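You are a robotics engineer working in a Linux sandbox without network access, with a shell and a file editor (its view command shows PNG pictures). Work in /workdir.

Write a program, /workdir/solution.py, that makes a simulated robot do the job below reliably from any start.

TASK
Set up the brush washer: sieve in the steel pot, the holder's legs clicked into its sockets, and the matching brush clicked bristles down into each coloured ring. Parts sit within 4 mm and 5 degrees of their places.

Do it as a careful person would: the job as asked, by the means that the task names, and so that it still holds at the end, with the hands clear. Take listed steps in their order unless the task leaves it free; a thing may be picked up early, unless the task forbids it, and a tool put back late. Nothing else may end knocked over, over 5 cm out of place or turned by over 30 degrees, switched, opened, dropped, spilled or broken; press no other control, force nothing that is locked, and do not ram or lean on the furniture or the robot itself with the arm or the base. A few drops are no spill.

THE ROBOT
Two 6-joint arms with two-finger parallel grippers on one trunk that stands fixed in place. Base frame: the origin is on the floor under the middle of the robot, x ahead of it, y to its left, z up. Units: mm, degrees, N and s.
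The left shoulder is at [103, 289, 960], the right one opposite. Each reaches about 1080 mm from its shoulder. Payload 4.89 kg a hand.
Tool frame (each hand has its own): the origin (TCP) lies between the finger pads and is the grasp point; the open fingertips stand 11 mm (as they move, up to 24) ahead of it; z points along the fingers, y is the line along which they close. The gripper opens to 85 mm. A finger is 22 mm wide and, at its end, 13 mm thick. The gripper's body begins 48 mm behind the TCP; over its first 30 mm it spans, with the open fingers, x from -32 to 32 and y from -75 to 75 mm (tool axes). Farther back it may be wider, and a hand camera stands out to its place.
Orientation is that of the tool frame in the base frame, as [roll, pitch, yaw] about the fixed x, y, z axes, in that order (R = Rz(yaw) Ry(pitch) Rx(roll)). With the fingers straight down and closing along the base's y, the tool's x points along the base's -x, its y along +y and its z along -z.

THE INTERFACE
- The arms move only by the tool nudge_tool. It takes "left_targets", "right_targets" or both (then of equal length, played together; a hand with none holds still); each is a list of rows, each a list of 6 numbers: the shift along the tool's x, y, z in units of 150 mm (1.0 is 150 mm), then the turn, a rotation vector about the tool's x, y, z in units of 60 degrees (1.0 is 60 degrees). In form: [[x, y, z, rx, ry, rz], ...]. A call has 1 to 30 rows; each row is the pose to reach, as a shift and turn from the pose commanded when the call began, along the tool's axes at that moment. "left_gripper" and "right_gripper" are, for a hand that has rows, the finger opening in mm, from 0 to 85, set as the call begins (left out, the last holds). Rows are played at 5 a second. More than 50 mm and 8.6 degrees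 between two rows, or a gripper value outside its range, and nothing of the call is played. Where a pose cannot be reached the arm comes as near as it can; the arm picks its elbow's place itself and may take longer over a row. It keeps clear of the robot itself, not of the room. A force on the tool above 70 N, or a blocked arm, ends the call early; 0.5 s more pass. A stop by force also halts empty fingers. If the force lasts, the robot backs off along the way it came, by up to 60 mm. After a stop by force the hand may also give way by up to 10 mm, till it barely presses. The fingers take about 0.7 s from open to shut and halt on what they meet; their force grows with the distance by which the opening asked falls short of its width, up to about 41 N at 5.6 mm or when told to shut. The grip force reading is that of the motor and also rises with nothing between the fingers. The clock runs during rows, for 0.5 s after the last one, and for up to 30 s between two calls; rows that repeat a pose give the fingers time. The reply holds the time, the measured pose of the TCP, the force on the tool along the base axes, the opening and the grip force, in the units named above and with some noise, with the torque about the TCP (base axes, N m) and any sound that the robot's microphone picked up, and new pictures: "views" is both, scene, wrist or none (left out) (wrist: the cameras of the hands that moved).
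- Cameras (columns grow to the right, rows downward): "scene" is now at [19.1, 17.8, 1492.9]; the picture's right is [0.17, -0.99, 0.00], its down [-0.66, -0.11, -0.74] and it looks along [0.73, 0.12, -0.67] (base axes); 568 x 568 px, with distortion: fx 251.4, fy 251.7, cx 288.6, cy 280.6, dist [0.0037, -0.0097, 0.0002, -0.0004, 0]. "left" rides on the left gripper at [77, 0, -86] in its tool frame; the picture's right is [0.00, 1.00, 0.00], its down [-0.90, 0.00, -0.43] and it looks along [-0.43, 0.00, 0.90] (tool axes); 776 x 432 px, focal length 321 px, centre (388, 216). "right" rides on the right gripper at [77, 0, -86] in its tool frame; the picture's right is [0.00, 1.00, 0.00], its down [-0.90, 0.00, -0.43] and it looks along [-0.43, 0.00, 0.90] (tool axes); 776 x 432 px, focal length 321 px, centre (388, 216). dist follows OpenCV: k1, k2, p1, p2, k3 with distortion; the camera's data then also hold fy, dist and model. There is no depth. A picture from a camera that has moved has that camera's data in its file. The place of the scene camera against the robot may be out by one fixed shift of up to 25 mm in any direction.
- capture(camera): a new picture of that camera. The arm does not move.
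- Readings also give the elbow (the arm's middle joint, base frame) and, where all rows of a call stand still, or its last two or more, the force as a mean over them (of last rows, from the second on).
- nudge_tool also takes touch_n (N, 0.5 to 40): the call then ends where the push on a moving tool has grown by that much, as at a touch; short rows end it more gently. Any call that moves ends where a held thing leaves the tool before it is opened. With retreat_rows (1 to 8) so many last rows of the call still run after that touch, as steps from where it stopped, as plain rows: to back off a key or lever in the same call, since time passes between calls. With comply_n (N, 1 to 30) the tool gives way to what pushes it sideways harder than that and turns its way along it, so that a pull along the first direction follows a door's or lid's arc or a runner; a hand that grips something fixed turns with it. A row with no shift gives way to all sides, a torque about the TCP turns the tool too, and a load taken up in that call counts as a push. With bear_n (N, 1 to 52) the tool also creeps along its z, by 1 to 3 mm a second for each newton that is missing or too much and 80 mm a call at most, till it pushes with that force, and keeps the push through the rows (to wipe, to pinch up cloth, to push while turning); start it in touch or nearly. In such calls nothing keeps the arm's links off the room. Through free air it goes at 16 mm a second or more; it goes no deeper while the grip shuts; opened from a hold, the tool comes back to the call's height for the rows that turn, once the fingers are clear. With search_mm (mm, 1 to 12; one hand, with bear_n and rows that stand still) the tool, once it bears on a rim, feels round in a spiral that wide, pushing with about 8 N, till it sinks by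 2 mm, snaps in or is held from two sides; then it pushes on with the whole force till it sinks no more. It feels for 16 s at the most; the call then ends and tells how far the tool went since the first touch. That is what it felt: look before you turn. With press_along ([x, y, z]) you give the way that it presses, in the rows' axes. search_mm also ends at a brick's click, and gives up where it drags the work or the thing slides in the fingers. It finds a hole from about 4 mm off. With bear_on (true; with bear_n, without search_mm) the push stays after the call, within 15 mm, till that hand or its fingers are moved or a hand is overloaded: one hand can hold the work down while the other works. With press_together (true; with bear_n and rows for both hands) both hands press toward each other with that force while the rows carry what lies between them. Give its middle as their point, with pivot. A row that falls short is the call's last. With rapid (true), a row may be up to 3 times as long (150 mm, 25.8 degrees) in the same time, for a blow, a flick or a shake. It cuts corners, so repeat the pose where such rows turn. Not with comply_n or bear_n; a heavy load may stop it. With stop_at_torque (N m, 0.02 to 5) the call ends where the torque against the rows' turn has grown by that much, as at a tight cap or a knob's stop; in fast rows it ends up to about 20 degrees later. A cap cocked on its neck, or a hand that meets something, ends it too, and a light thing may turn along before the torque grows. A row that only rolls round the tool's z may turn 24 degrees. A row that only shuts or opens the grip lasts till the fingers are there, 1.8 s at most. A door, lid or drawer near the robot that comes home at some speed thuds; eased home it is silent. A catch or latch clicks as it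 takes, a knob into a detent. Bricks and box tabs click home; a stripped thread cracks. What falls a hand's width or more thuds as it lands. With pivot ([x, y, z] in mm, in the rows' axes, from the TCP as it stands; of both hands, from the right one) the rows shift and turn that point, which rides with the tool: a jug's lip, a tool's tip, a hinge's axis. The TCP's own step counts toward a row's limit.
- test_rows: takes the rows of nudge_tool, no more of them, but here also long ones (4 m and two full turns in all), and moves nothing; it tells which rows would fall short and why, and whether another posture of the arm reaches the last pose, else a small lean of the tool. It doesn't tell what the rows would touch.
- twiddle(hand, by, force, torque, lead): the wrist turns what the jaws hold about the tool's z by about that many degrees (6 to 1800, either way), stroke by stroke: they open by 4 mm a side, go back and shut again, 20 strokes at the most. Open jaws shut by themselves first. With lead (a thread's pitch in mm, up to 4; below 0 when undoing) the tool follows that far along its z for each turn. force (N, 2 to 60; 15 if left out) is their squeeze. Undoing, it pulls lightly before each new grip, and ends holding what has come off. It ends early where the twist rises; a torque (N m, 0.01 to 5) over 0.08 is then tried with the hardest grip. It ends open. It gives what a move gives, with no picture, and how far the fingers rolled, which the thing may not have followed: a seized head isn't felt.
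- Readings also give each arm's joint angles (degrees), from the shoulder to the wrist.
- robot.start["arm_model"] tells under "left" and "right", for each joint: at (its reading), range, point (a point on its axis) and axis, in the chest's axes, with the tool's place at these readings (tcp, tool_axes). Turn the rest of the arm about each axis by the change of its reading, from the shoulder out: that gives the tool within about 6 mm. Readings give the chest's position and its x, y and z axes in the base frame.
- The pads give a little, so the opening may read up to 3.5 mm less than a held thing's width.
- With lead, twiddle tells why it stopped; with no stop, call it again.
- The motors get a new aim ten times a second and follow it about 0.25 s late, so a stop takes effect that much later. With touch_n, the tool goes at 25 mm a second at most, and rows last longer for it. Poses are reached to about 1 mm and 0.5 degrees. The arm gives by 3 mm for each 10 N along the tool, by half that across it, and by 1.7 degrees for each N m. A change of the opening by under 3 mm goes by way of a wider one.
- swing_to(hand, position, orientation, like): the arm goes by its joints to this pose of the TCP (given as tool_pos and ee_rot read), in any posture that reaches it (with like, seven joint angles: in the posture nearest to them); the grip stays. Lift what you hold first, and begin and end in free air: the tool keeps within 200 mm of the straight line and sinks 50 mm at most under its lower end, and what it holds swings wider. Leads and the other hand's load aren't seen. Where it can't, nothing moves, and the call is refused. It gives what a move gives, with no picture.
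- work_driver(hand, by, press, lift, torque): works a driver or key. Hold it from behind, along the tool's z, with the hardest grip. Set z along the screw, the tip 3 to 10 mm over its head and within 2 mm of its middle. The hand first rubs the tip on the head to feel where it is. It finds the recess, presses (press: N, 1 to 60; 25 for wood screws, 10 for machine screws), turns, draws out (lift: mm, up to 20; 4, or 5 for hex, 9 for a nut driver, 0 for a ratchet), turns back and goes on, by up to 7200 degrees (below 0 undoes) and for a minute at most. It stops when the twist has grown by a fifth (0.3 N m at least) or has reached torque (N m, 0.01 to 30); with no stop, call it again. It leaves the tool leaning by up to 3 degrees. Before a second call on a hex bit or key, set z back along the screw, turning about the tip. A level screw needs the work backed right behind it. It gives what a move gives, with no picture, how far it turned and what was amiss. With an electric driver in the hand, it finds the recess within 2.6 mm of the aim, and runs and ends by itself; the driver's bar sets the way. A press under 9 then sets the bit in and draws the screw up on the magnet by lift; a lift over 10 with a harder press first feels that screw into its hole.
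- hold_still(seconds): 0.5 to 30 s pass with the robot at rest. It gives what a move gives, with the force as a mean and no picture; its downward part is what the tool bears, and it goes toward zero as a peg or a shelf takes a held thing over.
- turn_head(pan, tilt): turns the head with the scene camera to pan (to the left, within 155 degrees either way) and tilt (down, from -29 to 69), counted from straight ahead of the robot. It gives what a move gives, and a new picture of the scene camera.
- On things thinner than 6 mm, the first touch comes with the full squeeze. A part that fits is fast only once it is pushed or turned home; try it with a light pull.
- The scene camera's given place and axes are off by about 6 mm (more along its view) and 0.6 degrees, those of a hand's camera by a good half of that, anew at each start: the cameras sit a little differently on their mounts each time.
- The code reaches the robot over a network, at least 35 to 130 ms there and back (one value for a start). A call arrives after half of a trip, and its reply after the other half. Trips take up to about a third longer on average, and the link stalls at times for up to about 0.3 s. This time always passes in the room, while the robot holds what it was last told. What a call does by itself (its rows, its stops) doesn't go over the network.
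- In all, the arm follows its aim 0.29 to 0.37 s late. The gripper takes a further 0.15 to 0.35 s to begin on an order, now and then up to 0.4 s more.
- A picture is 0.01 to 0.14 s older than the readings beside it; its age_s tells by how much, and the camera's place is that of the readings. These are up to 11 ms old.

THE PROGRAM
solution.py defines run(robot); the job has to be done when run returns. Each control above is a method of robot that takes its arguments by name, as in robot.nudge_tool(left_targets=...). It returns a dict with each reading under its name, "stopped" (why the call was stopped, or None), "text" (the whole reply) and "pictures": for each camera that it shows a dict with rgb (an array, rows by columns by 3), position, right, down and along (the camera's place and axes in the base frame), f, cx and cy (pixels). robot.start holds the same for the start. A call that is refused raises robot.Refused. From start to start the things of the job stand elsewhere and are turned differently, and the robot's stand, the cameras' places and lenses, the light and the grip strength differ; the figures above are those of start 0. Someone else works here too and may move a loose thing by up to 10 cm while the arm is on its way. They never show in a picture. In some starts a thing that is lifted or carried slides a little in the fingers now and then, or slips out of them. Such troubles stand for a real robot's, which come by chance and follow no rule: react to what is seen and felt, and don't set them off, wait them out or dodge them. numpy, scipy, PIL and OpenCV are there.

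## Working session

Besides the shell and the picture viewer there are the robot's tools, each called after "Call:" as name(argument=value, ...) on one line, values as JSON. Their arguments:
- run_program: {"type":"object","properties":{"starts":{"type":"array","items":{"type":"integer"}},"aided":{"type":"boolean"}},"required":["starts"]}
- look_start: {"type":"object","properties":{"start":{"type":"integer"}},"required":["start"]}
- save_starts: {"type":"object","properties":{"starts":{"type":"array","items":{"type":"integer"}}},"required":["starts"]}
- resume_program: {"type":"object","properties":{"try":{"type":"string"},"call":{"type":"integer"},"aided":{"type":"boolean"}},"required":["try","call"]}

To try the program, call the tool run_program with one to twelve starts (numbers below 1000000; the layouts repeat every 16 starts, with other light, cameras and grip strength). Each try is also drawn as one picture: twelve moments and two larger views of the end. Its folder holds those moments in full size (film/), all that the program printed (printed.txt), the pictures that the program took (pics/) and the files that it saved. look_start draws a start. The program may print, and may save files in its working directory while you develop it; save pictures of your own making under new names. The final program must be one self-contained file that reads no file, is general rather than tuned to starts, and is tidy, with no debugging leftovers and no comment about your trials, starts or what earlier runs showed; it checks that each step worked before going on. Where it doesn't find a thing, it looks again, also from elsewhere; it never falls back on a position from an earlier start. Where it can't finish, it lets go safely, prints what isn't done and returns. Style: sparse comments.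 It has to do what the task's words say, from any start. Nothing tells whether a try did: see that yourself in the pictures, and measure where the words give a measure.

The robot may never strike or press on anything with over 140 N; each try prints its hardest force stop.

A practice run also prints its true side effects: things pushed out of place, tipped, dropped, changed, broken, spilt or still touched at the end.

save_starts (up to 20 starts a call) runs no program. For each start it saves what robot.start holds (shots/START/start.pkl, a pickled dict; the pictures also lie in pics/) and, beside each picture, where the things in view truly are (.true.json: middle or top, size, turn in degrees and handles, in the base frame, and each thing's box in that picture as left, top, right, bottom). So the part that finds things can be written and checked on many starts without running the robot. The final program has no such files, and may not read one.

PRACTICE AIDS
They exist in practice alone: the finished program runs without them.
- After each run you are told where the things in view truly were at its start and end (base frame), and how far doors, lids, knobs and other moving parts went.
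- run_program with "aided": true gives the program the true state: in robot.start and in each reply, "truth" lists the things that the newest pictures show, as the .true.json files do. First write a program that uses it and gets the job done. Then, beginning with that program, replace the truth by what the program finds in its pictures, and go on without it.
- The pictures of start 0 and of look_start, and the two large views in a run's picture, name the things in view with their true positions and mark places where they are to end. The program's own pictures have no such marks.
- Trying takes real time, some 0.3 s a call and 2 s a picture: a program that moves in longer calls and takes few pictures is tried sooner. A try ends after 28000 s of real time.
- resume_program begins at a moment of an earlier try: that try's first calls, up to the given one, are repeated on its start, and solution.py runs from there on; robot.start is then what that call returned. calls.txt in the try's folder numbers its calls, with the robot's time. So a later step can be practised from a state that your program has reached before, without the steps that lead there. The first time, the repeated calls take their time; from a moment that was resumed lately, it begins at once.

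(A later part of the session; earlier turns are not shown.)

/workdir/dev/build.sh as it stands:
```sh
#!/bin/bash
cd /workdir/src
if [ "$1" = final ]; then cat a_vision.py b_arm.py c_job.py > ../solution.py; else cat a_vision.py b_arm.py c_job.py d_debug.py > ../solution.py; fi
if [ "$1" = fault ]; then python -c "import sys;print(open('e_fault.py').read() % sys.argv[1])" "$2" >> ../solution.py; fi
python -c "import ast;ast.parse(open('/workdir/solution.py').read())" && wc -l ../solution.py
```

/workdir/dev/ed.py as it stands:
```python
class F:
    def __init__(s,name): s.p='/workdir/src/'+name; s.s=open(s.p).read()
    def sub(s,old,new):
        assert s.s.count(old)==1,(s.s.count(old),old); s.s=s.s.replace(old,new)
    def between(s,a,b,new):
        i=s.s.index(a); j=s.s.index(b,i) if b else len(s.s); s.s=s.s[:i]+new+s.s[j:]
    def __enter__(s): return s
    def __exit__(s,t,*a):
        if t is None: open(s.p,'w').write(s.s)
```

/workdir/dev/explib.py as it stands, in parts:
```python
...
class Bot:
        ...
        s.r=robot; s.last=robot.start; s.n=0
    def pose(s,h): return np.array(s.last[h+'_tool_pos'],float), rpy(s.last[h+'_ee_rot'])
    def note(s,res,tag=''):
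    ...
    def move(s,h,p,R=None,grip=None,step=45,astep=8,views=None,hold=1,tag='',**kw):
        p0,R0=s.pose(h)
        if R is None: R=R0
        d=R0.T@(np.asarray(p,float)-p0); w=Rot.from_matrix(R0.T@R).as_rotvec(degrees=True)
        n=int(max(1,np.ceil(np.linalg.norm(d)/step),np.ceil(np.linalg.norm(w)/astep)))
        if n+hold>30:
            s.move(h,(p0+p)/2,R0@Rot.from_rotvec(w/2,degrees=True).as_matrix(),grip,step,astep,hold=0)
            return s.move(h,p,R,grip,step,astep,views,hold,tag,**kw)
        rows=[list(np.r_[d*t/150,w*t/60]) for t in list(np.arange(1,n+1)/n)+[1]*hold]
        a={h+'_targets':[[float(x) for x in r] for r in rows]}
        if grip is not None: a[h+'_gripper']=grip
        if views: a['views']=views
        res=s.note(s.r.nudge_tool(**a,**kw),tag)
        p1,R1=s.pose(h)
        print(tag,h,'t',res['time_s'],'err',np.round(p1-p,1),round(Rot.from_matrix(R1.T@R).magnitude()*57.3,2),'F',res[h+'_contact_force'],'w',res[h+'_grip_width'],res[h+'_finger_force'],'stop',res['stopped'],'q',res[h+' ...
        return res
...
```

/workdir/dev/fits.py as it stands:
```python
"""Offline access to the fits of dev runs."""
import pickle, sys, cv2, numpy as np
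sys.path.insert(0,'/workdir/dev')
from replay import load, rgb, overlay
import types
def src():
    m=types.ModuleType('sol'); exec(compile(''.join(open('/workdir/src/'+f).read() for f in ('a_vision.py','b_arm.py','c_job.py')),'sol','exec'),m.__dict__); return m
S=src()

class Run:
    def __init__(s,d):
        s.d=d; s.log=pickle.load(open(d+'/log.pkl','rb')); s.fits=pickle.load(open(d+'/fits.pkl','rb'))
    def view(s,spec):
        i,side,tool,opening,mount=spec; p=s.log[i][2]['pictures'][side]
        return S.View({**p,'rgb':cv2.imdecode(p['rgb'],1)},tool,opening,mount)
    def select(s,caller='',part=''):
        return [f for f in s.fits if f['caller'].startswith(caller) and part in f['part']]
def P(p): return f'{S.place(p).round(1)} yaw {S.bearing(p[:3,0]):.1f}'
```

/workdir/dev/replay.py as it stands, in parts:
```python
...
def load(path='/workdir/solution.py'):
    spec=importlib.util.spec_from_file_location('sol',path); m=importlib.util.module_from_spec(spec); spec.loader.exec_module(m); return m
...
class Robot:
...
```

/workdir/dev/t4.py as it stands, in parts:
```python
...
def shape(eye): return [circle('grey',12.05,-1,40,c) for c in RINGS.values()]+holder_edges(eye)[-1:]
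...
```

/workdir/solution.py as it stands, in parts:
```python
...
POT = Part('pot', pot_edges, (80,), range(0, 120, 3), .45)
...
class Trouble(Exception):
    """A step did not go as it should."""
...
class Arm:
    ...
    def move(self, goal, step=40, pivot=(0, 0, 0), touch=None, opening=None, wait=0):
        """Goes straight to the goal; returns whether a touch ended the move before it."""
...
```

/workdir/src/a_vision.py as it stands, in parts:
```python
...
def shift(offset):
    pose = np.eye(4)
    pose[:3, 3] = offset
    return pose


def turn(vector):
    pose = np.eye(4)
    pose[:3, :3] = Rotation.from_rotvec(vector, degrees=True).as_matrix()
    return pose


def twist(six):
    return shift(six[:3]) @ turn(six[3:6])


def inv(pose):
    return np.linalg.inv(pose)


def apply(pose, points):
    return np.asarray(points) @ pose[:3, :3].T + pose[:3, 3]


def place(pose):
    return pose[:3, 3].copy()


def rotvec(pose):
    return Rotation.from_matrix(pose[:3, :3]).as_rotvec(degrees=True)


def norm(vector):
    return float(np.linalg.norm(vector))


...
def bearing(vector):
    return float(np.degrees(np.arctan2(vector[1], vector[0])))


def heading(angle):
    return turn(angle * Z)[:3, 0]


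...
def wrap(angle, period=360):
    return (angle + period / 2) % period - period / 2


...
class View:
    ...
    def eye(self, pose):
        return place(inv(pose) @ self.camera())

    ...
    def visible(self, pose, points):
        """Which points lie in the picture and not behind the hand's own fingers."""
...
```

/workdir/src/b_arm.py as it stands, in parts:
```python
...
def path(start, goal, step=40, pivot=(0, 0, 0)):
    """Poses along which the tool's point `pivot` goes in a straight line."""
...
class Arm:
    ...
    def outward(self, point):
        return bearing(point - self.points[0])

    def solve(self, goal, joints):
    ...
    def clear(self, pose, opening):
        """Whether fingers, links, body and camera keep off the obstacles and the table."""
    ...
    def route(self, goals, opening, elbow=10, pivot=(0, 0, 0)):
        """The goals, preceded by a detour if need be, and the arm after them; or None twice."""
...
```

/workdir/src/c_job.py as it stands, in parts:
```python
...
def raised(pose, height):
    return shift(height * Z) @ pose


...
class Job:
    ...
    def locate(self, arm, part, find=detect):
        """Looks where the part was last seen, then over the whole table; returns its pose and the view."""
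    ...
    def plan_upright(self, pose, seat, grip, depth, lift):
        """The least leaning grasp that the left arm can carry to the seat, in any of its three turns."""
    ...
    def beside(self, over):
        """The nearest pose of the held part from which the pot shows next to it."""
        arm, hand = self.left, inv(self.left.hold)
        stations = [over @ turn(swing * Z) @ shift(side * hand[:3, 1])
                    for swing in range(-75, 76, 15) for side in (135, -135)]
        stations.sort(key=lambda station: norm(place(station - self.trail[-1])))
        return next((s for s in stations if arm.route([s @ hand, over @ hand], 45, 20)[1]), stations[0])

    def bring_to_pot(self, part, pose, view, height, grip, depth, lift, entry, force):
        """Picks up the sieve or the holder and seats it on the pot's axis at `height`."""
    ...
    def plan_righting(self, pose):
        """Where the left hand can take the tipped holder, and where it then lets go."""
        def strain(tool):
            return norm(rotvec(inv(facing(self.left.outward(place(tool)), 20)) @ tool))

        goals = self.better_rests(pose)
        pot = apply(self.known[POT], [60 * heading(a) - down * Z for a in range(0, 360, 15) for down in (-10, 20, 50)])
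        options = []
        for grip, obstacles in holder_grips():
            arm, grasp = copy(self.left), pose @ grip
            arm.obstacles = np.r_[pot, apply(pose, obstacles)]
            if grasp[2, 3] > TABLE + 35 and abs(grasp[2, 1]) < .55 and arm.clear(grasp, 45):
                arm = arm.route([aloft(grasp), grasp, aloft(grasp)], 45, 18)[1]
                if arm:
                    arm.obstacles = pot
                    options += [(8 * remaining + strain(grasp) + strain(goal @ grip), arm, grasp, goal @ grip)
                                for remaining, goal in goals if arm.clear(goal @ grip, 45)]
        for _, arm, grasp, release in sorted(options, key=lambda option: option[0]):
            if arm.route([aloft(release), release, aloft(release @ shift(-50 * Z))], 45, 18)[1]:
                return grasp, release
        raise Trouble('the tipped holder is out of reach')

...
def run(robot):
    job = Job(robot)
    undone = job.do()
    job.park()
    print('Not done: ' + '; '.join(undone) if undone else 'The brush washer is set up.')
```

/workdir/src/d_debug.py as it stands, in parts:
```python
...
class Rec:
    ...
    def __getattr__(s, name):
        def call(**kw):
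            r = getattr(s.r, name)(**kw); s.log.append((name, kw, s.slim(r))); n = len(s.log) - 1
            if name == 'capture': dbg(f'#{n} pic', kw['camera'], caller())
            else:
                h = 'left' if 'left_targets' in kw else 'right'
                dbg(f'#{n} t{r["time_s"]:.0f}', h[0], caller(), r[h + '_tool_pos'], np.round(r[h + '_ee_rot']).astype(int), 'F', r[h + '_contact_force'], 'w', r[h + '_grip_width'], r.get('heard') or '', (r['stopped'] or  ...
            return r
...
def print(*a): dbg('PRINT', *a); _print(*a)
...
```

```bash
cd /workdir && python - <<'EOF'
import sys; sys.path.insert(0,'dev')
from ed import F
with F('c_job.py') as f:
    f.between("        arm, hand = self.left, inv(self.left.hold)\n", "    def bring_to_pot(self", '''        def detour(station):
            return norm(place(station - self.trail[-1])) + 2 * norm(rotvec(inv(station) @ over))

        arm, hand = self.left, inv(self.left.hold)
        stations = sorted((over @ turn(swing * Z) @ shift(side * hand[:3, 1])
                           for swing in range(-75, 76, 15) for side in (135, -135)), key=detour)
        return next((s for s in stations if arm.route([s @ hand, over @ hand], 45, 20)[1]), stations[0])

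''')
EOF
cat > dev/stn.py <<'EOF'
import sys,glob,time; sys.path.insert(0,'/workdir/dev')
from fits import *
from replay import Robot
np.set_printoptions(precision=0,suppress=True)
seen=set()
for d in sorted(glob.glob('runs/019_start*')+glob.glob('runs/013_start*'),reverse=True):
    n=int(d.split('start')[1])%16
    if n in seen: continue
    try: R=Robot(d)
    except Exception: continue
    seen.add(n); fits=pickle.load(open(d+'/fits.pkl','rb'))
    pot=[f for f in fits if f['caller'].startswith('track') and f['part']=='pot'][0]['pose']
    out=[]
    for part,a in ((S.SIEVE,(S.SIEVE_SEAT,65,8,98)),(S.HOLDER,(S.HOLDER_SEAT,12.5,15,54))):
        pose=[f for f in fits if f['caller'].startswith('pick') and f['part']==part.name][0]['pose']
        J=S.Job(R); J.known[S.POT]=pot; arm=J.left
        def seat(angle):
            if part is S.HOLDER: angle+=S.wrap(S.bearing(pot[:3,0])-angle,120)
            return S.shift([*pot[:2,3],a[0]])@S.turn(angle*S.Z)
        grasp,angle=J.plan_upright(pose,seat(arm.outward(S.place(pot))+180),*a[1:])
        lifted=S.raised(pose,a[0]+a[3]-pose[2,3]); arm.hold=S.inv(grasp)@pose
        J.left=arm=arm.route([lifted@S.inv(arm.hold)],45)[1]; J.trail=[lifted]; over=S.raised(seat(angle),a[3]); t=time.time()
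        s=J.beside(over); r=arm.route([s@S.inv(arm.hold),over@S.inv(arm.hold)],45,20)[0]
        near=min(np.linalg.norm(S.place(p-pot)[:2]) for p in S.path(lifted,s,10))
        out.append(f'{part.name} stn {S.place(s-pot)[:2]} swing {S.rotvec(S.inv(over)@s)[2]:.0f} near {near:.0f} legs {r and len(r)} {time.time()-t:.1f}s')
    print(n,' | '.join(out))
EOF
python dev/stn.py
```

```text
10 sieve stn [ 36. 130.] swing 0 near 135 legs 2 0.0s | holder stn [-53. 124.] swing 0 near 135 legs 2 0.1s
9 sieve stn [ 34. 131.] swing -0 near 135 legs 2 0.0s | holder stn [ 82. 107.] swing 0 near 135 legs 2 0.1s
8 sieve stn [ 48. 126.] swing 0 near 135 legs 2 0.0s | holder stn [ 54. 124.] swing 30 near 135 legs 2 0.6s
7 sieve stn [ 40. 129.] swing -0 near 135 legs 2 0.1s | holder stn [ 67. 117.] swing 45 near 135 legs 2 0.4s
5 sieve stn [ 21. 133.] swing 15 near 135 legs 2 0.0s | holder stn [ 67. 117.] swing 0 near 135 legs 2 0.1s
4 sieve stn [ 53. 124.] swing -0 near 135 legs 2 0.0s | holder stn [ 13. 134.] swing -0 near 135 legs 2 0.1s
3 sieve stn [ 20. 133.] swing 15 near 135 legs 2 0.1s | holder stn [  8. 135.] swing 0 near 135 legs 2 0.1s
2 sieve stn [ 52. 124.] swing 0 near 135 legs 2 0.0s | holder stn [ 87. 103.] swing 15 near 135 legs 2 0.1s
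1 sieve stn [ 13. 134.] swing 15 near 135 legs 2 0.0s | holder stn [-76. 111.] swing -0 near 135 legs 2 0.1s
0 sieve stn [ 36. 130.] swing 0 near 135 legs 2 0.0s | holder stn [-67. 117.] swing 0 near 135 legs 2 0.1s
15 sieve stn [ 44. 128.] swing 0 near 135 legs 2 0.0s | holder stn [97. 94.] swing 30 near 135 legs 2 0.1s
14 sieve stn [ 43. 128.] swing -0 near 135 legs 2 0.1s | holder stn [ 80. 109.] swing 0 near 135 legs 2 0.1s
13 sieve stn [ 13. 134.] swing 15 near 135 legs 2 0.0s | holder stn [-71. 115.] swing 0 near 135 legs 2 0.1s
12 sieve stn [ 50. 125.] swing 0 near 135 legs 2 0.1s | holder stn [  5. 135.] swing 0 near 135 legs 2 0.1s
11 sieve stn [ 50. 125.] swing -0 near 135 legs 2 0.0s | holder stn [ -9. 135.] swing 0 near 135 legs 2 0.1s
6 sieve stn [ 33. 131.] swing -0 near 135 legs 2 0.0s | holder stn [ 35. 130.] swing 45 near 135 legs 2 0.3s
```

```bash
cd /workdir && dev/build.sh && df -h /workdir | tail -1 && du -sh runs
```

```text
1181 ../solution.py
/dev/vda        252G  4.9G   77G   6% /
3.4G	runs
```

Call:
run_program(starts=[75,76,77,78,79,80,81,82,83,84,85,86])

```text
start 75: the program ran to its end; ended at 471 s after 261 calls; force stops 0; side effects: none; picture: runs/020_start75/film.png
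truly, at the start (base frame, mm): steel pot middle [793.0, 120.0, 840.0], turned -146.0 degrees; round sieve middle [855.0, 328.0, 845.0], turned 101.0 degrees; brush holder middle [799.0, 486.0, 844.0], turned 2.0 degrees; red bristle brush middle [809.0, -117.0, 818.0], turned -157.0 degrees; yellow bristle brush middle [864.0, -93.0, 818.0], turned -157.0 degrees; green bristle brush middle [754.0, -140.0, 818.0], turned -157.0 degrees; brush rest middle [803.0, -104.0, 809.0], turned -67.0 degrees
truly, at the end (base frame, mm): steel pot middle [793.0, 120.0, 840.0], turned -146.0 degrees; round sieve middle [789.0, 126.0, 849.0], turned 85.0 degrees; brush holder middle [794.0, 134.0, 900.0], turned -26.0 degrees; red bristle brush middle [816.0, 128.0, 946.0], turned 26.0 degrees; yellow bristle brush middle [775.0, 149.0, 946.0], turned 22.0 degrees; green bristle brush middle [777.0, 102.0, 946.0], turned 24.0 degrees; brush rest middle [803.0, -104.0, 809.0], turned -67.0 degrees
truly, parts that move: orange clamp lever turns from 2 (shut) to 48 (open) degrees: 1.5 at the start, 1.5 to 1.5 on the way, 1.5 at the end
Trouble: the views of the holder disagree
The brush washer is set up.
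calls 262 cpu 144

start 76: the program ran to its end; ended at 574 s after 334 calls; force stops 0; side effects: none; picture: runs/020_start76/film.png
truly, at the start (base frame, mm): steel pot middle [694.0, 163.0, 840.0], turned 88.0 degrees; round sieve middle [785.0, 306.0, 845.0], turned -38.0 degrees; brush holder middle [717.0, 476.0, 844.0], turned 43.0 degrees; red bristle brush middle [755.0, -84.0, 818.0], turned -153.0 degrees; yellow bristle brush middle [808.0, -57.0, 818.0], turned -153.0 degrees; green bristle brush middle [701.0, -110.0, 818.0], turned -153.0 degrees; brush rest middle [748.0, -72.0, 809.0], turned -63.0 degrees; gesso tub lid middle [980.0, 420.0, 884.0], turned 0.0 degrees
truly, at the end (base frame, mm): steel pot middle [694.0, 163.0, 840.0], turned 88.0 degrees; round sieve middle [702.0, 164.0, 849.0], turned -51.0 degrees; brush holder middle [692.0, 163.0, 900.0], turned 88.0 degrees; red bristle brush middle [688.0, 187.0, 946.0], turned 34.0 degrees; yellow bristle brush middle [687.0, 140.0, 946.0], turned 31.0 degrees; green bristle brush middle [728.0, 162.0, 946.0], turned 37.0 degrees; brush rest middle [749.0, -71.0, 809.0], turned -63.0 degrees
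truly, parts that move: orange clamp lever turns from 2 (shut) to 48 (open) degrees: 1.5 at the start, 1.5 to 1.5 on the way, 1.5 at the end
Trouble: the part slipped out of the fingers
Trouble: the part slipped out of the fingers
Trouble: the part slipped out of the fingers
Trouble: the part slipped out of the fingers
The brush washer is set up.
calls 335 cpu 163

start 77: the program ran to its end; ended at 447 s after 248 calls; force stops 0; side effects: none; picture: runs/020_start77/film.png
truly, at the start (base frame, mm): steel pot middle [771.0, 160.0, 840.0], turned 2.0 degrees; round sieve middle [743.0, 328.0, 845.0], turned -77.0 degrees; brush holder middle [757.0, 535.0, 844.0], turned 5.0 degrees; red bristle brush middle [745.0, -33.0, 818.0], turned 178.0 degrees; yellow bristle brush middle [805.0, -34.0, 818.0], turned 178.0 degrees; green bristle brush middle [685.0, -31.0, 818.0], turned 178.0 degrees; brush rest middle [745.0, -19.0, 809.0], turned -91.0 degrees
truly, at the end (base frame, mm): steel pot middle [771.0, 160.0, 840.0], turned 2.0 degrees; round sieve middle [771.0, 153.0, 849.0], turned -90.0 degrees; brush holder middle [771.0, 162.0, 900.0], turned 2.0 degrees; red bristle brush middle [794.0, 167.0, 946.0], turned 33.0 degrees; yellow bristle brush middle [747.0, 165.0, 946.0], turned 31.0 degrees; green bristle brush middle [772.0, 126.0, 946.0], turned 29.0 degrees
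truly, parts that move: orange clamp lever turns from 2 (shut) to 48 (open) degrees: 1.5 at the start, 1.5 to 1.5 on the way, 1.5 at the end
The brush washer is set up.
calls 249 cpu 134

start 78: the program ran to its end; ended at 451 s after 257 calls; force stops 0; side effects: none; picture: runs/020_start78/film.png
truly, at the start (base frame, mm): steel pot middle [724.0, 191.0, 840.0], turned 174.0 degrees; round sieve middle [784.0, 364.0, 845.0], turned -1.0 degrees; brush holder middle [780.0, 530.0, 844.0], turned -155.0 degrees; red bristle brush middle [724.0, -38.0, 818.0], turned -173.0 degrees; yellow bristle brush middle [784.0, -30.0, 818.0], turned -173.0 degrees; green bristle brush middle [665.0, -46.0, 818.0], turned -173.0 degrees; brush rest middle [722.0, -25.0, 809.0], turned -83.0 degrees; gesso tub lid middle [980.0, 420.0, 884.0], turned 0.0 degrees; gesso tub middle [980.0, 420.0, 843.0], turned 0.0 degrees
truly, at the end (base frame, mm): steel pot middle [724.0, 191.0, 840.0], turned 174.0 degrees; round sieve middle [724.0, 198.0, 849.0], turned -15.0 degrees; brush holder middle [723.0, 188.0, 900.0], turned 174.0 degrees; red bristle brush middle [700.0, 187.0, 946.0], turned 37.0 degrees; yellow bristle brush middle [746.0, 182.0, 946.0], turned 36.0 degrees; green bristle brush middle [727.0, 224.0, 946.0], turned 35.0 degrees; brush rest middle [722.0, -25.0, 809.0], turned -83.0 degrees
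truly, parts that move: orange clamp lever turns from 2 (shut) to 48 (open) degrees: 1.5 at the start, 1.5 to 1.5 on the way, 1.5 at the end
Trouble: the holder has moved
The brush washer is set up.
calls 258 cpu 144

start 79: the program ran to its end; ended at 435 s after 247 calls; force stops 0; side effects: none; picture: runs/020_start79/film.png
truly, at the start (base frame, mm): steel pot middle [753.0, 187.0, 840.0], turned 14.0 degrees; round sieve middle [806.0, 326.0, 845.0], turned 92.0 degrees; brush holder middle [769.0, 489.0, 844.0], turned 167.0 degrees; red bristle brush middle [740.0, -83.0, 818.0], turned -167.0 degrees; yellow bristle brush middle [798.0, -70.0, 818.0], turned -167.0 degrees; green bristle brush middle [681.0, -97.0, 818.0], turned -167.0 degrees; brush rest middle [736.0, -70.0, 809.0], turned -77.0 degrees; art brush middle [910.0, -50.0, 805.0], turned 93.0 degrees
truly, at the end (base frame, mm): steel pot middle [753.0, 187.0, 840.0], turned 14.0 degrees; round sieve middle [754.0, 181.0, 849.0], turned 80.0 degrees; brush holder middle [748.0, 174.0, 900.0], turned 133.0 degrees; red bristle brush middle [729.0, 188.0, 946.0], turned 34.0 degrees; yellow bristle brush middle [761.0, 154.0, 946.0], turned 36.0 degrees; green bristle brush middle [774.0, 199.0, 946.0], turned 31.0 degrees; brush rest middle [737.0, -70.0, 809.0], turned -77.0 degrees
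truly, parts that move: orange clamp lever turns from 2 (shut) to 48 (open) degrees: 1.5 at the start, 1.5 to 1.5 on the way, 1.5 at the end
The brush washer is set up.
calls 248 cpu 138

start 80: the program ran to its end; ended at 453 s after 262 calls; force stops 0; side effects: none; picture: runs/020_start80/film.png
truly, at the start (base frame, mm): steel pot middle [903.0, 192.0, 840.0], turned 0.0 degrees; round sieve middle [900.0, 369.0, 845.0], turned 80.0 degrees; brush holder middle [805.0, 571.0, 844.0], turned 164.0 degrees; red bristle brush middle [838.0, -41.0, 818.0], turned 176.0 degrees; yellow bristle brush middle [897.0, -45.0, 818.0], turned 176.0 degrees; green bristle brush middle [778.0, -37.0, 818.0], turned 176.0 degrees
truly, at the end (base frame, mm): steel pot middle [903.0, 193.0, 840.0], turned 0.0 degrees; round sieve middle [904.0, 186.0, 849.0], turned 68.0 degrees; brush holder middle [911.0, 181.0, 900.0], turned -120.0 degrees; red bristle brush middle [903.0, 159.0, 946.0], turned 26.0 degrees; yellow bristle brush middle [927.0, 199.0, 946.0], turned 26.0 degrees; green bristle brush middle [880.0, 199.0, 946.0], turned 23.0 degrees
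truly, parts that move: orange clamp lever turns from 2 (shut) to 48 (open) degrees: 1.5 at the start, 1.5 to 1.5 on the way, 1.5 at the end
The brush washer is set up.
calls 263 cpu 137

start 81: the program ran to its end; ended at 711 s after 342 calls; force stops 0; side effects: none; picture: runs/020_start81/film.png
truly, at the start (base frame, mm): steel pot middle [850.0, 115.0, 840.0], turned 124.0 degrees; round sieve middle [826.0, 287.0, 845.0], turned 157.0 degrees; brush holder middle [902.0, 444.0, 844.0], turned -16.0 degrees; red bristle brush middle [867.0, -109.0, 818.0], turned 174.0 degrees; yellow bristle brush middle [927.0, -115.0, 818.0], turned 174.0 degrees; green bristle brush middle [808.0, -104.0, 818.0], turned 174.0 degrees
truly, at the end (base frame, mm): steel pot middle [850.0, 115.0, 840.0], turned 124.0 degrees; round sieve middle [856.0, 120.0, 849.0], turned 148.0 degrees; brush holder middle [849.0, 114.0, 900.0], turned 124.0 degrees; red bristle brush middle [832.0, 131.0, 946.0], turned 28.0 degrees; yellow bristle brush middle [858.0, 92.0, 946.0], turned 22.0 degrees; green bristle brush middle [879.0, 134.0, 946.0], turned 28.0 degrees
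truly, parts that move: orange clamp lever turns from 2 (shut) to 48 (open) degrees: 1.5 at the start, 1.5 to 1.5 on the way, 1.5 at the end
Trouble: the part slipped out of the fingers
Trouble: the part slipped out of the fingers
Trouble: the part slipped out of the fingers
The brush washer is set up.
calls 343 cpu 267

start 82: the program ran to its end; ended at 413 s after 235 calls; force stops 0; side effects: none; picture: runs/020_start82/film.png
truly, at the start (base frame, mm): steel pot middle [812.0, 107.0, 840.0], turned -85.0 degrees; round sieve middle [818.0, 264.0, 845.0], turned -46.0 degrees; brush holder middle [826.0, 450.0, 844.0], turned 31.0 degrees; red bristle brush middle [839.0, -92.0, 818.0], turned 175.0 degrees; yellow bristle brush middle [899.0, -96.0, 818.0], turned 175.0 degrees; green bristle brush middle [779.0, -87.0, 818.0], turned 175.0 degrees; brush rest middle [839.0, -78.0, 809.0], turned -95.0 degrees
truly, at the end (base frame, mm): steel pot middle [812.0, 107.0, 840.0], turned -85.0 degrees; round sieve middle [806.0, 106.0, 849.0], turned -58.0 degrees; brush holder middle [814.0, 107.0, 900.0], turned -85.0 degrees; red bristle brush middle [821.0, 84.0, 946.0], turned 29.0 degrees; yellow bristle brush middle [817.0, 131.0, 946.0], turned 30.0 degrees; green bristle brush middle [778.0, 104.0, 946.0], turned 30.0 degrees
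truly, parts that move: orange clamp lever turns from 2 (shut) to 48 (open) degrees: 1.5 at the start, 1.5 to 1.5 on the way, 1.5 at the end
The brush washer is set up.
calls 236 cpu 127

start 83: the program ran to its end; ended at 509 s after 287 calls; force stops 0; side effects: none; picture: runs/020_start83/film.png
truly, at the start (base frame, mm): steel pot middle [755.0, 112.0, 840.0], turned -154.0 degrees; round sieve middle [731.0, 297.0, 845.0], turned -111.0 degrees; brush holder middle [751.0, 445.0, 844.0], turned -95.0 degrees; red bristle brush middle [729.0, -128.0, 818.0], turned 171.0 degrees; yellow bristle brush middle [788.0, -137.0, 818.0], turned 171.0 degrees; green bristle brush middle [670.0, -119.0, 818.0], turned 171.0 degrees; brush rest middle [731.0, -115.0, 809.0], turned -99.0 degrees; gesso tub lid middle [980.0, 370.0, 884.0], turned 0.0 degrees
truly, at the end (base frame, mm): steel pot middle [755.0, 112.0, 840.0], turned -154.0 degrees; round sieve middle [751.0, 119.0, 849.0], turned -122.0 degrees; brush holder middle [755.0, 111.0, 900.0], turned -154.0 degrees; red bristle brush middle [736.0, 96.0, 946.0], turned 29.0 degrees; yellow bristle brush middle [778.0, 117.0, 946.0], turned 30.0 degrees; green bristle brush middle [740.0, 143.0, 946.0], turned 29.0 degrees; brush rest middle [731.0, -114.0, 809.0], turned -99.0 degrees
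truly, parts that move: orange clamp lever turns from 2 (shut) to 48 (open) degrees: 1.5 at the start, 1.5 to 1.5 on the way, 1.5 at the end
Trouble: the part slipped out of the fingers
Trouble: the part slipped out of the fingers
The brush washer is set up.
calls 288 cpu 137

start 84: the program ran to its end; ended at 421 s after 239 calls; force stops 0; side effects: none; picture: runs/020_start84/film.png
truly, at the start (base frame, mm): steel pot middle [789.0, 102.0, 840.0], turned 84.0 degrees; round sieve middle [832.0, 304.0, 845.0], turned -30.0 degrees; brush holder middle [841.0, 463.0, 844.0], turned -54.0 degrees; red bristle brush middle [775.0, -135.0, 818.0], turned -171.0 degrees; yellow bristle brush middle [835.0, -125.0, 818.0], turned -171.0 degrees; green bristle brush middle [716.0, -144.0, 818.0], turned -171.0 degrees; brush rest middle [773.0, -121.0, 809.0], turned -81.0 degrees
truly, at the end (base frame, mm): steel pot middle [789.0, 102.0, 840.0], turned 84.0 degrees; round sieve middle [797.0, 102.0, 849.0], turned -44.0 degrees; brush holder middle [802.0, 109.0, 900.0], turned -36.0 degrees; red bristle brush middle [823.0, 99.0, 946.0], turned 27.0 degrees; yellow bristle brush middle [785.0, 126.0, 946.0], turned 29.0 degrees; green bristle brush middle [781.0, 80.0, 946.0], turned 23.0 degrees; brush rest middle [774.0, -121.0, 809.0], turned -81.0 degrees
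truly, parts that move: orange clamp lever turns from 2 (shut) to 48 (open) degrees: 1.5 at the start, 1.5 to 1.5 on the way, 1.5 at the end
The brush washer is set up.
calls 240 cpu 129

start 85: the program ran to its end; ended at 438 s after 252 calls; force stops 0; side effects: none; picture: runs/020_start85/film.png
truly, at the start (base frame, mm): steel pot middle [754.0, 105.0, 840.0], turned -180.0 degrees; round sieve middle [765.0, 255.0, 845.0], turned -16.0 degrees; brush holder middle [818.0, 426.0, 844.0], turned 132.0 degrees; red bristle brush middle [836.0, -117.0, 818.0], turned -170.0 degrees; yellow bristle brush middle [895.0, -106.0, 818.0], turned -170.0 degrees; green bristle brush middle [777.0, -127.0, 818.0], turned -170.0 degrees; brush rest middle [833.0, -103.0, 809.0], turned -80.0 degrees
truly, at the end (base frame, mm): steel pot middle [754.0, 105.0, 840.0], turned -180.0 degrees; round sieve middle [754.0, 113.0, 849.0], turned -35.0 degrees; brush holder middle [746.0, 116.0, 900.0], turned 60.0 degrees; red bristle brush middle [754.0, 139.0, 946.0], turned 25.0 degrees; yellow bristle brush middle [731.0, 98.0, 946.0], turned 28.0 degrees; green bristle brush middle [777.0, 98.0, 946.0], turned 28.0 degrees; brush rest middle [835.0, -103.0, 809.0], turned -79.0 degrees
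truly, parts that move: orange clamp lever turns from 2 (shut) to 48 (open) degrees: 1.5 at the start, 1.5 to 1.5 on the way, 1.5 at the end
The brush washer is set up.
calls 253 cpu 132

start 86: the program ran to its end; ended at 567 s after 329 calls; force stops 0; side effects: none; picture: runs/020_start86/film.png
truly, at the start (base frame, mm): steel pot middle [886.0, 212.0, 840.0], turned -90.0 degrees; round sieve middle [847.0, 387.0, 845.0], turned -21.0 degrees; brush holder middle [830.0, 529.0, 844.0], turned -1.0 degrees; red bristle brush middle [853.0, -20.0, 818.0], turned 177.0 degrees; yellow bristle brush middle [913.0, -23.0, 818.0], turned 177.0 degrees; green bristle brush middle [794.0, -17.0, 818.0], turned 177.0 degrees; brush rest middle [854.0, -6.0, 809.0], turned -93.0 degrees
truly, at the end (base frame, mm): steel pot middle [887.0, 212.0, 840.0], turned -90.0 degrees; round sieve middle [879.0, 211.0, 849.0], turned -41.0 degrees; brush holder middle [889.0, 212.0, 900.0], turned -90.0 degrees; red bristle brush middle [893.0, 188.0, 946.0], turned 30.0 degrees; yellow bristle brush middle [893.0, 235.0, 946.0], turned 27.0 degrees; green bristle brush middle [853.0, 212.0, 946.0], turned 24.0 degrees
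truly, parts that move: orange clamp lever turns from 2 (shut) to 48 (open) degrees: 1.5 at the start, 1.5 to 1.5 on the way, 1.5 at the end
Trouble: the part slipped out of the fingers
Trouble: the part slipped out of the fingers
Trouble: the part slipped out of the fingers
Trouble: the holder has moved
The brush washer is set up.
calls 330 cpu 162
```

```bash
cd /workdir && cp -r src src_v4 && python dev/stats.py runs/020_start* | cut -c1-260; for s in 76 81 83 86; do echo == $s; grep -B1 'slipped' runs/020_start$s/dbg.txt | grep '^#' | cut -c1-120; grep 'stand_up<holder.*score' runs/020_start$s/dbg.txt | cut -c1-150; done; grep -B14 'disagree' runs/020_start75/dbg.txt | grep -v ' t[0-9]' | cut -c1-170
```

```text
020_start75 F13 snaps 4 holder:5mm/8d/0.53 holder:10mm/27d/0.72 red br:4mm/1d/0.74 yellow:6mm/1d/0.65 green :4mm/1d/0.64
020_start76 F17 snaps 4 #100thud  #136thud  yellow:5mm/1d/0.73
020_start77 F17 snaps 4 holder:6mm/27d/0.6
020_start78 F18 snaps 4 holder:6mm/27d/0.61 green :4mm/0d/0.68 yellow:4mm/0d/0.57
020_start79 F19 snaps 4 holder:6mm/26d/0.59 holder:6mm/27d/0.6 yellow:4mm/0d/0.69
020_start80 F13 snaps 4 yellow:4mm/0d/0.57 green :4mm/0d/0.62
020_start81 F15 snaps 4 #94thud  #111thud stopped #132touch:stand_up<holde #153touch:stand_up<holde
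020_start82 F13 snaps 4 green :4mm/0d/0.69
020_start83 F14 snaps 4 sieve:5mm/2d/0.15 sieve:38mm/28d/0.47 yellow:4mm/0d/0.78
020_start84 F15 snaps 4 holder:4mm/2d/0.67 green :4mm/0d/0.7
020_start85 F14 snaps 4 sieve:4mm/2d/0.14 sieve:40mm/30d/0.46
020_start86 F17 snaps 4 #168side7:press_home red br:4mm/0d/0.79
('calibrate', 'holder') 100 med 0.75 low [(0.2, 't75'), (0.2, 't75'), (0.22, 't75'), (0.25, 't75'), (0.36, 't86')]
('detect', 'brush') 156 med 0.83 low [(0.64, 't81'), (0.65, 't81'), (0.67, 't76'), (0.67, 't76'), (0.68, 't75')]
('detect', 'holder') 81 med 0.84 low [(0.14, 't81'), (0.14, 't81'), (0.18, 't81'), (0.77, 't78'), (0.78, 't78')]
('detect', 'pot') 40 med 0.74 low [(0.63, 't78'), (0.65, 't80'), (0.66, 't78'), (0.67, 't78'), (0.68, 't76')]
('detect', 'sieve') 30 med 0.61 low [(0.56, 't77'), (0.56, 't86'), (0.57, 't75'), (0.57, 't76'), (0.58, 't78')]
('detect_any_way_up', 'holder') 6 med 0.79 low [(0.72, 't81'), (0.72, 't81'), (0.78, 't81'), (0.79, 't81'), (0.84, 't81')]
('in_ring', 'brush') 157 med 0.44 low [(0.0, 't79'), (0.0, 't80'), (0.0, 't81'), (0.0, 't82'), (0.0, 't85')]
('measure_brush', 'brush') 108 med 0.63 low [(0.43, 't80'), (0.46, 't80'), (0.47, 't78'), (0.49, 't78'), (0.52, 't78')]
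('measure_upright', 'holder') 29 med 0.64 low [(0.53, 't75'), (0.59, 't79'), (0.59, 't79'), (0.59, 't79'), (0.6, 't77')]
('measure_upright', 'sieve') 26 med 0.43 low [(0.14, 't85'), (0.15, 't83'), (0.41, 't75'), (0.41, 't76'), (0.41, 't78')]
('pick', 'brush') 72 med 0.78 low [(0.59, 't76'), (0.63, 't80'), (0.68, 't78'), (0.7, 't78'), (0.7, 't78')]
('pick', 'holder') 44 med 0.78 low [(0.01, 't86'), (0.05, 't78'), (0.68, 't82'), (0.7, 't78'), (0.7, 't86')]
('pick', 'sieve') 32 med 0.52 low [(0.43, 't77'), (0.43, 't86'), (0.44, 't75'), (0.44, 't76'), (0.44, 't78')]
('sieve', 'sieve') 28 med 0.18 low [(0.09, 't79'), (0.1, 't77'), (0.12, 't82'), (0.13, 't80'), (0.14, 't78')]
('stand_up', 'holder') 2 med 0.74 low [(0.68, 't81'), (0.74, 't81')]
('track<bring_to_pot', 'pot') 24 med 0.7 low [(0.56, 't78'), (0.61, 't78'), (0.63, 't79'), (0.64, 't81'), (0.65, 't82')]
('track<watch', 'holder') 216 med 0.69 low [(0.55, 't81'), (0.56, 't77'), (0.56, 't81'), (0.56, 't81'), (0.56, 't81')]
('turn_to_sockets', 'potS') 40 med 0.72 low [(0.36, 't78'), (0.37, 't85'), (0.39, 't76'), (0.4, 't77'), (0.41, 't75')]
== 76
#78 t134 l bring_to_pot<holder [721.8, 468.5, 1002.6] [-180    0  133] F [0.5, 0.1, 0.7] w 0.0  stopped in row 6 (left h
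#101 t175 l travel<carry<bring_to_pot [723.9, 399.6, 1002.8] [-180    0  179] F [-0.5, -0.1, -0.2] w 0.0  stopped in row
#118 t204 l bring_to_pot<holder [725.5, 437.2, 1002.2] [180   0 180] F [-0.7, 0.6, 0.6] w 0.0  
#136 t234 l travel<carry<bring_to_pot [707.0, 300.0, 1001.5] [180   0 178] F [0.3, 0.4, -0.5] w 0.2 thud 
== 81
#74 t130 l bring_to_pot<holder [900.8, 435.1, 1005.5] [-180    0 -166] F [0.6, -0.3, -0.7] w 0.1  stopped in row 6 (left
#94 t166 l bring_to_pot<holder [855.9, 426.3, 1003.9] [ 180    0 -151] F [-0.4, 0.4, 0.2] w 0.0 thud 
#111 t198 l travel<carry<bring_to_pot [786.8, 247.2, 1004.9] [-180    0 -146] F [0.5, 0.1, -0.5] w 0.3 thud stopped in r
   fit stand_up<holder tipped holder n1 score 0.74 [905.9 403.3 821.6] yaw 121.1 xz -17.8 moved [-0.3 -0.2  0.4] 0.1
   fit stand_up<holder tipped holder n1 score 0.68 [902.1 433.6 845.7] yaw 66.9 xz -29.3 moved [-0.3  0.1  0.3] 0.3
== 83
#39 t74 l travel<carry<bring_to_pot [770.6, 253.1, 992.6] [-180    0  171] F [-0.5, 0.4, 0.1] w 0.0  
#61 t110 l bring_to_pot<sieve [797.6, 265.5, 986.3] [-180    0  168] F [-0.5, -0.5, -0.1] w 0.0  stopped in row 6 (left 
== 86
#39 t73 l travel<carry<bring_to_pot [912.3, 342.0, 987.4] [-180    0  166] F [1.0, -0.8, 1.3] w 0.2  
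#64 t108 l bring_to_pot<sieve [877.2, 366.5, 990.6] [180   0 176] F [-0.7, 0.2, 0.6] w 0.1  
#118 t196 l travel<carry<bring_to_pot [890.8, 386.8, 1003.5] [180   0 177] F [-0.2, -0.2, 0.3] w 0.0  stopped in row 7 (
#9 pic left look<look<look_at
   fit calibrate<prepare holder n1 score 0.25 [812.8 482.2 876.6] yaw 96.8 xz 0.0 moved [-5.6 -1.9  8.6] 0.5
#12 pic left look<look<look_at
   fit calibrate<prepare holder n1 score 0.20 [814.1 483.5 871.8] yaw 99.5 xz -0.1 moved [-3.4  2.3  3.8] 0.8
#15 pic left look<look<look_at
   fit calibrate<prepare holder n1 score 0.20 [818.7 480.1 869. ] yaw 101.4 xz 0.0 moved [-0.9  0.8  1. ] 1.1
#18 pic left look<look<look_at
   fit calibrate<prepare holder n1 score 0.22 [814.6 488.3 871. ] yaw 83.0 xz 0.1 moved [-2.7 -1.9  3. ] 1.3
PRINT Trouble: the views of the holder disagree
```

```bash
cd /workdir && cat dev/tip3.py | head -70; echo ------; head -50 dev/reach.py; ls shots | head -40
```

```text
import sys,time; sys.path.insert(0,'/workdir/dev')
from fits import *
from multiprocessing import Pool
np.set_printoptions(precision=2,suppress=True)
R=Run('runs/013_start58')
class Rb: start=R.log[0][2]
def one(seed):
    rng=np.random.default_rng(seed)
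    job=S.Job(Rb); job.home=np.array([[745,443,868],[830,454,868],[855,543,868],[821,588,868],[721,468,868]][seed%5],float)
    job.known[S.POT]=S.shift(job.home+(0,-340,12))
    az=seed*37%360
    pose=S.resting(S.turn(az*S.Z)@S.turn(-151*S.Y)@S.turn((60+rng.uniform(-18,18))*S.Z), job.home+np.r_[rng.uniform(-60,120),rng.uniform(-120,80),0])
    out=f'{seed} {S.place(pose).round()} az{S.bearing(-pose[:3,2]):.0f}'
    for k in range(5):
        job.left=job.left.route([S.overview((700,480))],85)[1]; t=time.time()
        try: g,r=job.plan_righting(pose)
        except S.Trouble: return out+' STUCK'
        grip=S.inv(pose)@g; pose=r@S.inv(grip)
        el=lambda T:f'{np.degrees(np.arcsin(-T[2,2])):.0f}@{S.bearing(T[:3,2]):.0f}'
        out+=f' | {"knob" if grip[2,3]>10 and np.hypot(*grip[:2,3])<20 else "leg"} {el(g)}->{el(r)} tilt{S.angle_between(pose[:3,2],S.Z):.0f} az{S.bearing(-pose[:3,2]):.0f} {time.time()-t:.0f}s'
        if pose[2,2]>.9: break
    return out
if __name__=='__main__':
    import os; print(os.cpu_count())
    with Pool(os.cpu_count()) as p:
        for o in p.imap(one,range(20)): print(o,flush=True)
------
from kin import *
import json
f=lambda q:None if q is None else int(q[2])
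for s in range(16):
    st=pickle.load(open(f'../shots/{s}/start.pkl','rb')); T={t['name']:t for t in json.load(open(f'../shots/{s}/pics/000_scene.true.json'))['things']}
    KL,KR=Kin(st,'left'),Kin(st,'right'); P=np.array(T['steel pot']['centre'])-Rz(T['steel pot']['yaw'])@[0,7,0]; Y=T['yellow bristle brush']
    az=np.degrees(np.arctan2(P[1]+420,P[0]-60))
    a=Y['yaw']-90; d=np.array([np.cos(np.radians(a)),np.sin(np.radians(a)),0])
    print(s,'pick',[[f(KR.ik(np.array(Y['centre'])-55*d+[0,0,11+up],Rz(a+180)@Ry(al)@DOWN,KR.at)) for up in (0,80)] for al in (15,25,35)],
      'ins',[[f(KR.ik(np.r_[P[:2],z]+Rz(az)@[27,0,0]-Rz(az)@Ry(al-90)@DOWN@[0,0,12],Rz(az)@Ry(al-90)@DOWN,KR.at)) for z in (995,1100)] for al in (15,25,35)])
0
1
10
11
12
13
14
15
2
3
4
5
6
7
8
9
```

```bash
cd /workdir && cat > dev/mock.py <<'EOF'
"""The whole job on a purely kinematic robot with true vision, over random layouts."""
import sys,time,io,contextlib,collections; sys.path.insert(0,'/workdir/dev')
from fits import *
from multiprocessing import Pool
from scipy.spatial.transform import Rotation as Rot
np.set_printoptions(precision=0,suppress=True)
START=pickle.load(open('/workdir/runs/020_start77/log.pkl','rb'))[0][2]
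W={}
class Robot:
    class Refused(Exception): pass
    def __init__(s):
        s.start=START; s.arms={k:S.Arm(s,k,None) for k in ('left','right')}; s.held={}; s.minelbow=99
    def reply(s,**k):
        r=dict(stopped=None,text='',heard=None); r.update(k)
        for n,a in s.arms.items():
            r[n+'_tool_pos']=S.place(a.pose); r[n+'_ee_rot']=Rot.from_matrix(a.pose[:3,:3]).as_euler('xyz',degrees=True)
            r[n+'_joint angles']=np.insert(a.joints,2,0); r[n+'_grip_width']=a.opening; r[n+'_contact_force']=[0,0,a.load]
        return r
    def nudge_tool(s,touch_n=None,**k):
        n='left' if 'left_targets' in k else 'right'; a=s.arms[n]; g=k.get(n+'_gripper'); heard=None
        if g is not None:
            a.opening=g
            if g: s.held.pop(n,None)
            else:
                name=min(W,key=lambda p:S.norm(S.apply(W[p],-80*S.X if 'brush' in p else 0*S.X)-S.place(a.pose)))
                s.held[n]=(name,S.inv(a.pose)@W[name]); a.opening=14
        p0=a.pose
        for row in k[n+'_targets']:
            p=p0@S.twist(np.r_[np.array(row[:3])*150,np.array(row[3:])*60]); j=a.solve(p,a.joints)
            if j is None: return s.reply(text='out of reach')
            a.pose,a.joints=p,j; s.minelbow=min(s.minelbow,j[2])
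        a.load=0
        if n in s.held:
            name,h=s.held[n]; W[name]=a.pose@h
            seat={'sieve':S.SIEVE_SEAT}.get(name,S.HOLDER_SEAT)
            if S.norm(S.place(W[name]-W['pot'])[:2])<40 and W[name][2,3]<seat+1.5 and ('brush' not in name or W[name][2,0]<-.9): a.load=5; heard='snap'
        return s.reply(heard=heard)
    def capture(s,camera):
        c=s.arms[camera].pose@S.shift(S.CAMERA); R=c[:3,:3]
        return dict(pictures={camera:dict(rgb=np.zeros((432,776,3),np.uint8),position=S.place(c),right=R@S.Y,down=R@np.array([-.903,0,-.43]),along=R@S.SIGHT,f=321,cx=388,cy=216)})
def share(v,part,pose): return np.concatenate([v.visible(pose,e.points) for e in part.shape(v.eye(pose))]).mean()
def best_fit(views,part,guesses,sigma,frame=None):
    g=guesses[0]; t=W[part.name]
    if S.norm(S.place(g-t))>8: return g,.1
    return g,.8*min(1,min(share(v,part,g) for v in views)/.6)
def detect(v,part,around,span,cell):
    t=W[part.name]
    return t.copy() if np.abs(S.place(t-around)[:2]).max()<span and share(v,part,t)>.5 else None
S.best_fit=best_fit; S.detect=detect; S.Job.locate.__defaults__=(detect,); S.detect_any_way_up=detect
S.search=lambda view,shape,pose,*a,**k:[pose]; S.fit=lambda views,shape,pose,*a,**k:(pose,np.full(len(views),.8)); S.turn_to_sockets=lambda v,p:W['pot']
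def one(seed):
    r=np.random.default_rng(seed); u=r.uniform; W.clear(); T=lambda xy,z,a:S.shift([*xy,800+z])@S.turn(a*S.Z)
    pot=np.array([u(660,940),u(70,260)]); W['pot']=T(pot,80,u(0,360))
    W['sieve']=T(pot+(u(-60,100),u(130,230)),14,0); W['holder']=T(pot+(u(-110,80),u(290,400)),68,u(0,360))
    for p in ('sieve','holder'):
        if u()<.25: W[p]=S.shift(u(40,100)*S.heading(u(0,360)))@W[p]
    yaw=u(-42,42); mid=pot+(u(-75,90),u(-280,-195)); ax=S.heading(yaw+BR)
    for i,c in enumerate(('green','red','yellow')):
        W[c+' brush']=T(mid+(60*(i-1)*S.heading(yaw)+24*ax)[:2],18,yaw+BR)
    desc=f'{seed} pot {pot} sieve {S.place(W["sieve"])[:2]} holder {S.place(W["holder"])[:2]} rest {mid} yaw {yaw:.0f}'
    rb=Robot(); out=io.StringIO(); S.TRIES=3
    with contextlib.redirect_stdout(out): S.run(rb)
    o=out.getvalue().strip().split('\n')
    return None if o==['The brush washer is set up.'] else desc+' :: '+' / '.join(dict.fromkeys(x[:60] for x in o))
f=[f for f in pickle.load(open('/workdir/runs/020_start77/fits.pkl','rb')) if f['caller'].startswith('pick') and 'brush' in f['part']][0]
BR=90*np.sign(f['pose'][1,0])
if __name__=='__main__':
    print('brush',f['part'],S.place(f['pose']),S.bearing(f['pose'][:3,0]))
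    with Pool(2) as p:
        n=0
        for o in p.imap(one,range(int(sys.argv[1]),int(sys.argv[2]))):
            if o: print(o,flush=True); n+=1
    print(n,'with trouble')
EOF
time timeout 550 python dev/mock.py 0 60
```

```text
brush red brush [746. -10. 820.] 88.27315871546627
4 pot [924. 167.] sieve [877. 358.] holder [886. 545.] rest [928. -76.] yaw 34 :: Trouble: the yellow brush cannot be reached / Not done: the yellow brush is not clicked into its ring
5 pot [885. 224.] sieve [814. 277.] holder [913. 548.] rest [950. -23.] yaw 33 :: Trouble: the yellow brush cannot be reached / Not done: the yellow brush is not clicked into its ring
9 pot [904. 124.] sieve [902. 332.] holder [987. 474.] rest [ 958. -129.] yaw 41 :: Trouble: the yellow brush cannot be reached / Trouble: the red brush cannot be reached / Not done: the yellow brush is not clicked into its ring; the
31 pot [913.  83.] sieve [928. 281.] holder [810. 378.] rest [1000. -137.] yaw 8 :: Trouble: the yellow brush cannot be reached / Not done: the yellow brush is not clicked into its ring
41 pot [927. 216.] sieve [999. 431.] holder [884. 562.] rest [994. -35.] yaw 20 :: Trouble: the green brush cannot be reached / Trouble: the yellow brush cannot be reached / Not done: the yellow brush is not clicked into its ring; the
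47 pot [868. 213.] sieve [824. 440.] holder [841. 443.] rest [928. -15.] yaw 5 :: Trouble: the sieve cannot be made out in the hand / Not done: the sieve is not in the pot; the holder is not cli
51 pot [924. 128.] sieve [900. 337.] holder [855. 507.] rest [ 979. -139.] yaw 34 :: Trouble: the yellow brush cannot be reached / Trouble: the red brush cannot be reached / Not done: the yellow brush is not clicked into its ring; the
7 with trouble
real	6m54.075s
user	13m15.874s
sys	0m16.263s
```

```bash
cd /workdir && cat > dev/tail_drop.py <<'EOF'

# ---- practice only: lets the sieve go on its way, several times ----
TRIES = 16
_carry = Job.carry
def _drop_carry(self, arm, pose, *a):
    n = self.drops = getattr(self, 'drops', 0)
    if n < 6 and norm(place(pose - self.known[POT])[:2]) > 100:
        self.drops += 1
        start = arm.pose; goal = pose @ inv(arm.hold); arm.hold = None
        if n % 2 or norm(place(goal - start)) < 30: goal = shift(70 * heading(arm.outward(place(start)) + 100)) @ start
        arm.move(goal, 25, opening=45, wait=2)
        raise Trouble(f'let go at {place(start)[:2]} to {place(goal)[:2]}')
    return _carry(self, arm, pose, *a)
Job.carry = _drop_carry
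Job.holder = lambda self: True
Job.prepare_brushes = lambda self: True
Job.brush = lambda self, colour: True
_locate = Job.locate
def _fast_locate(self, *a):
    try: return _locate(self, *a)
    except Trouble as t:
        if 'not to be seen' in str(t): print('LOST'); Job.sieve = lambda s: True; Job.locate = lambda *a: sys.exit()
        raise
Job.locate = _fast_locate
_persist = Job.persist
def _quick(self, *a):
    try: return _persist(self, *a)
    except SystemExit: return False
Job.persist = _quick
EOF
dev/build.sh && cat dev/tail_drop.py >> solution.py
```

```text
1181 ../solution.py
```

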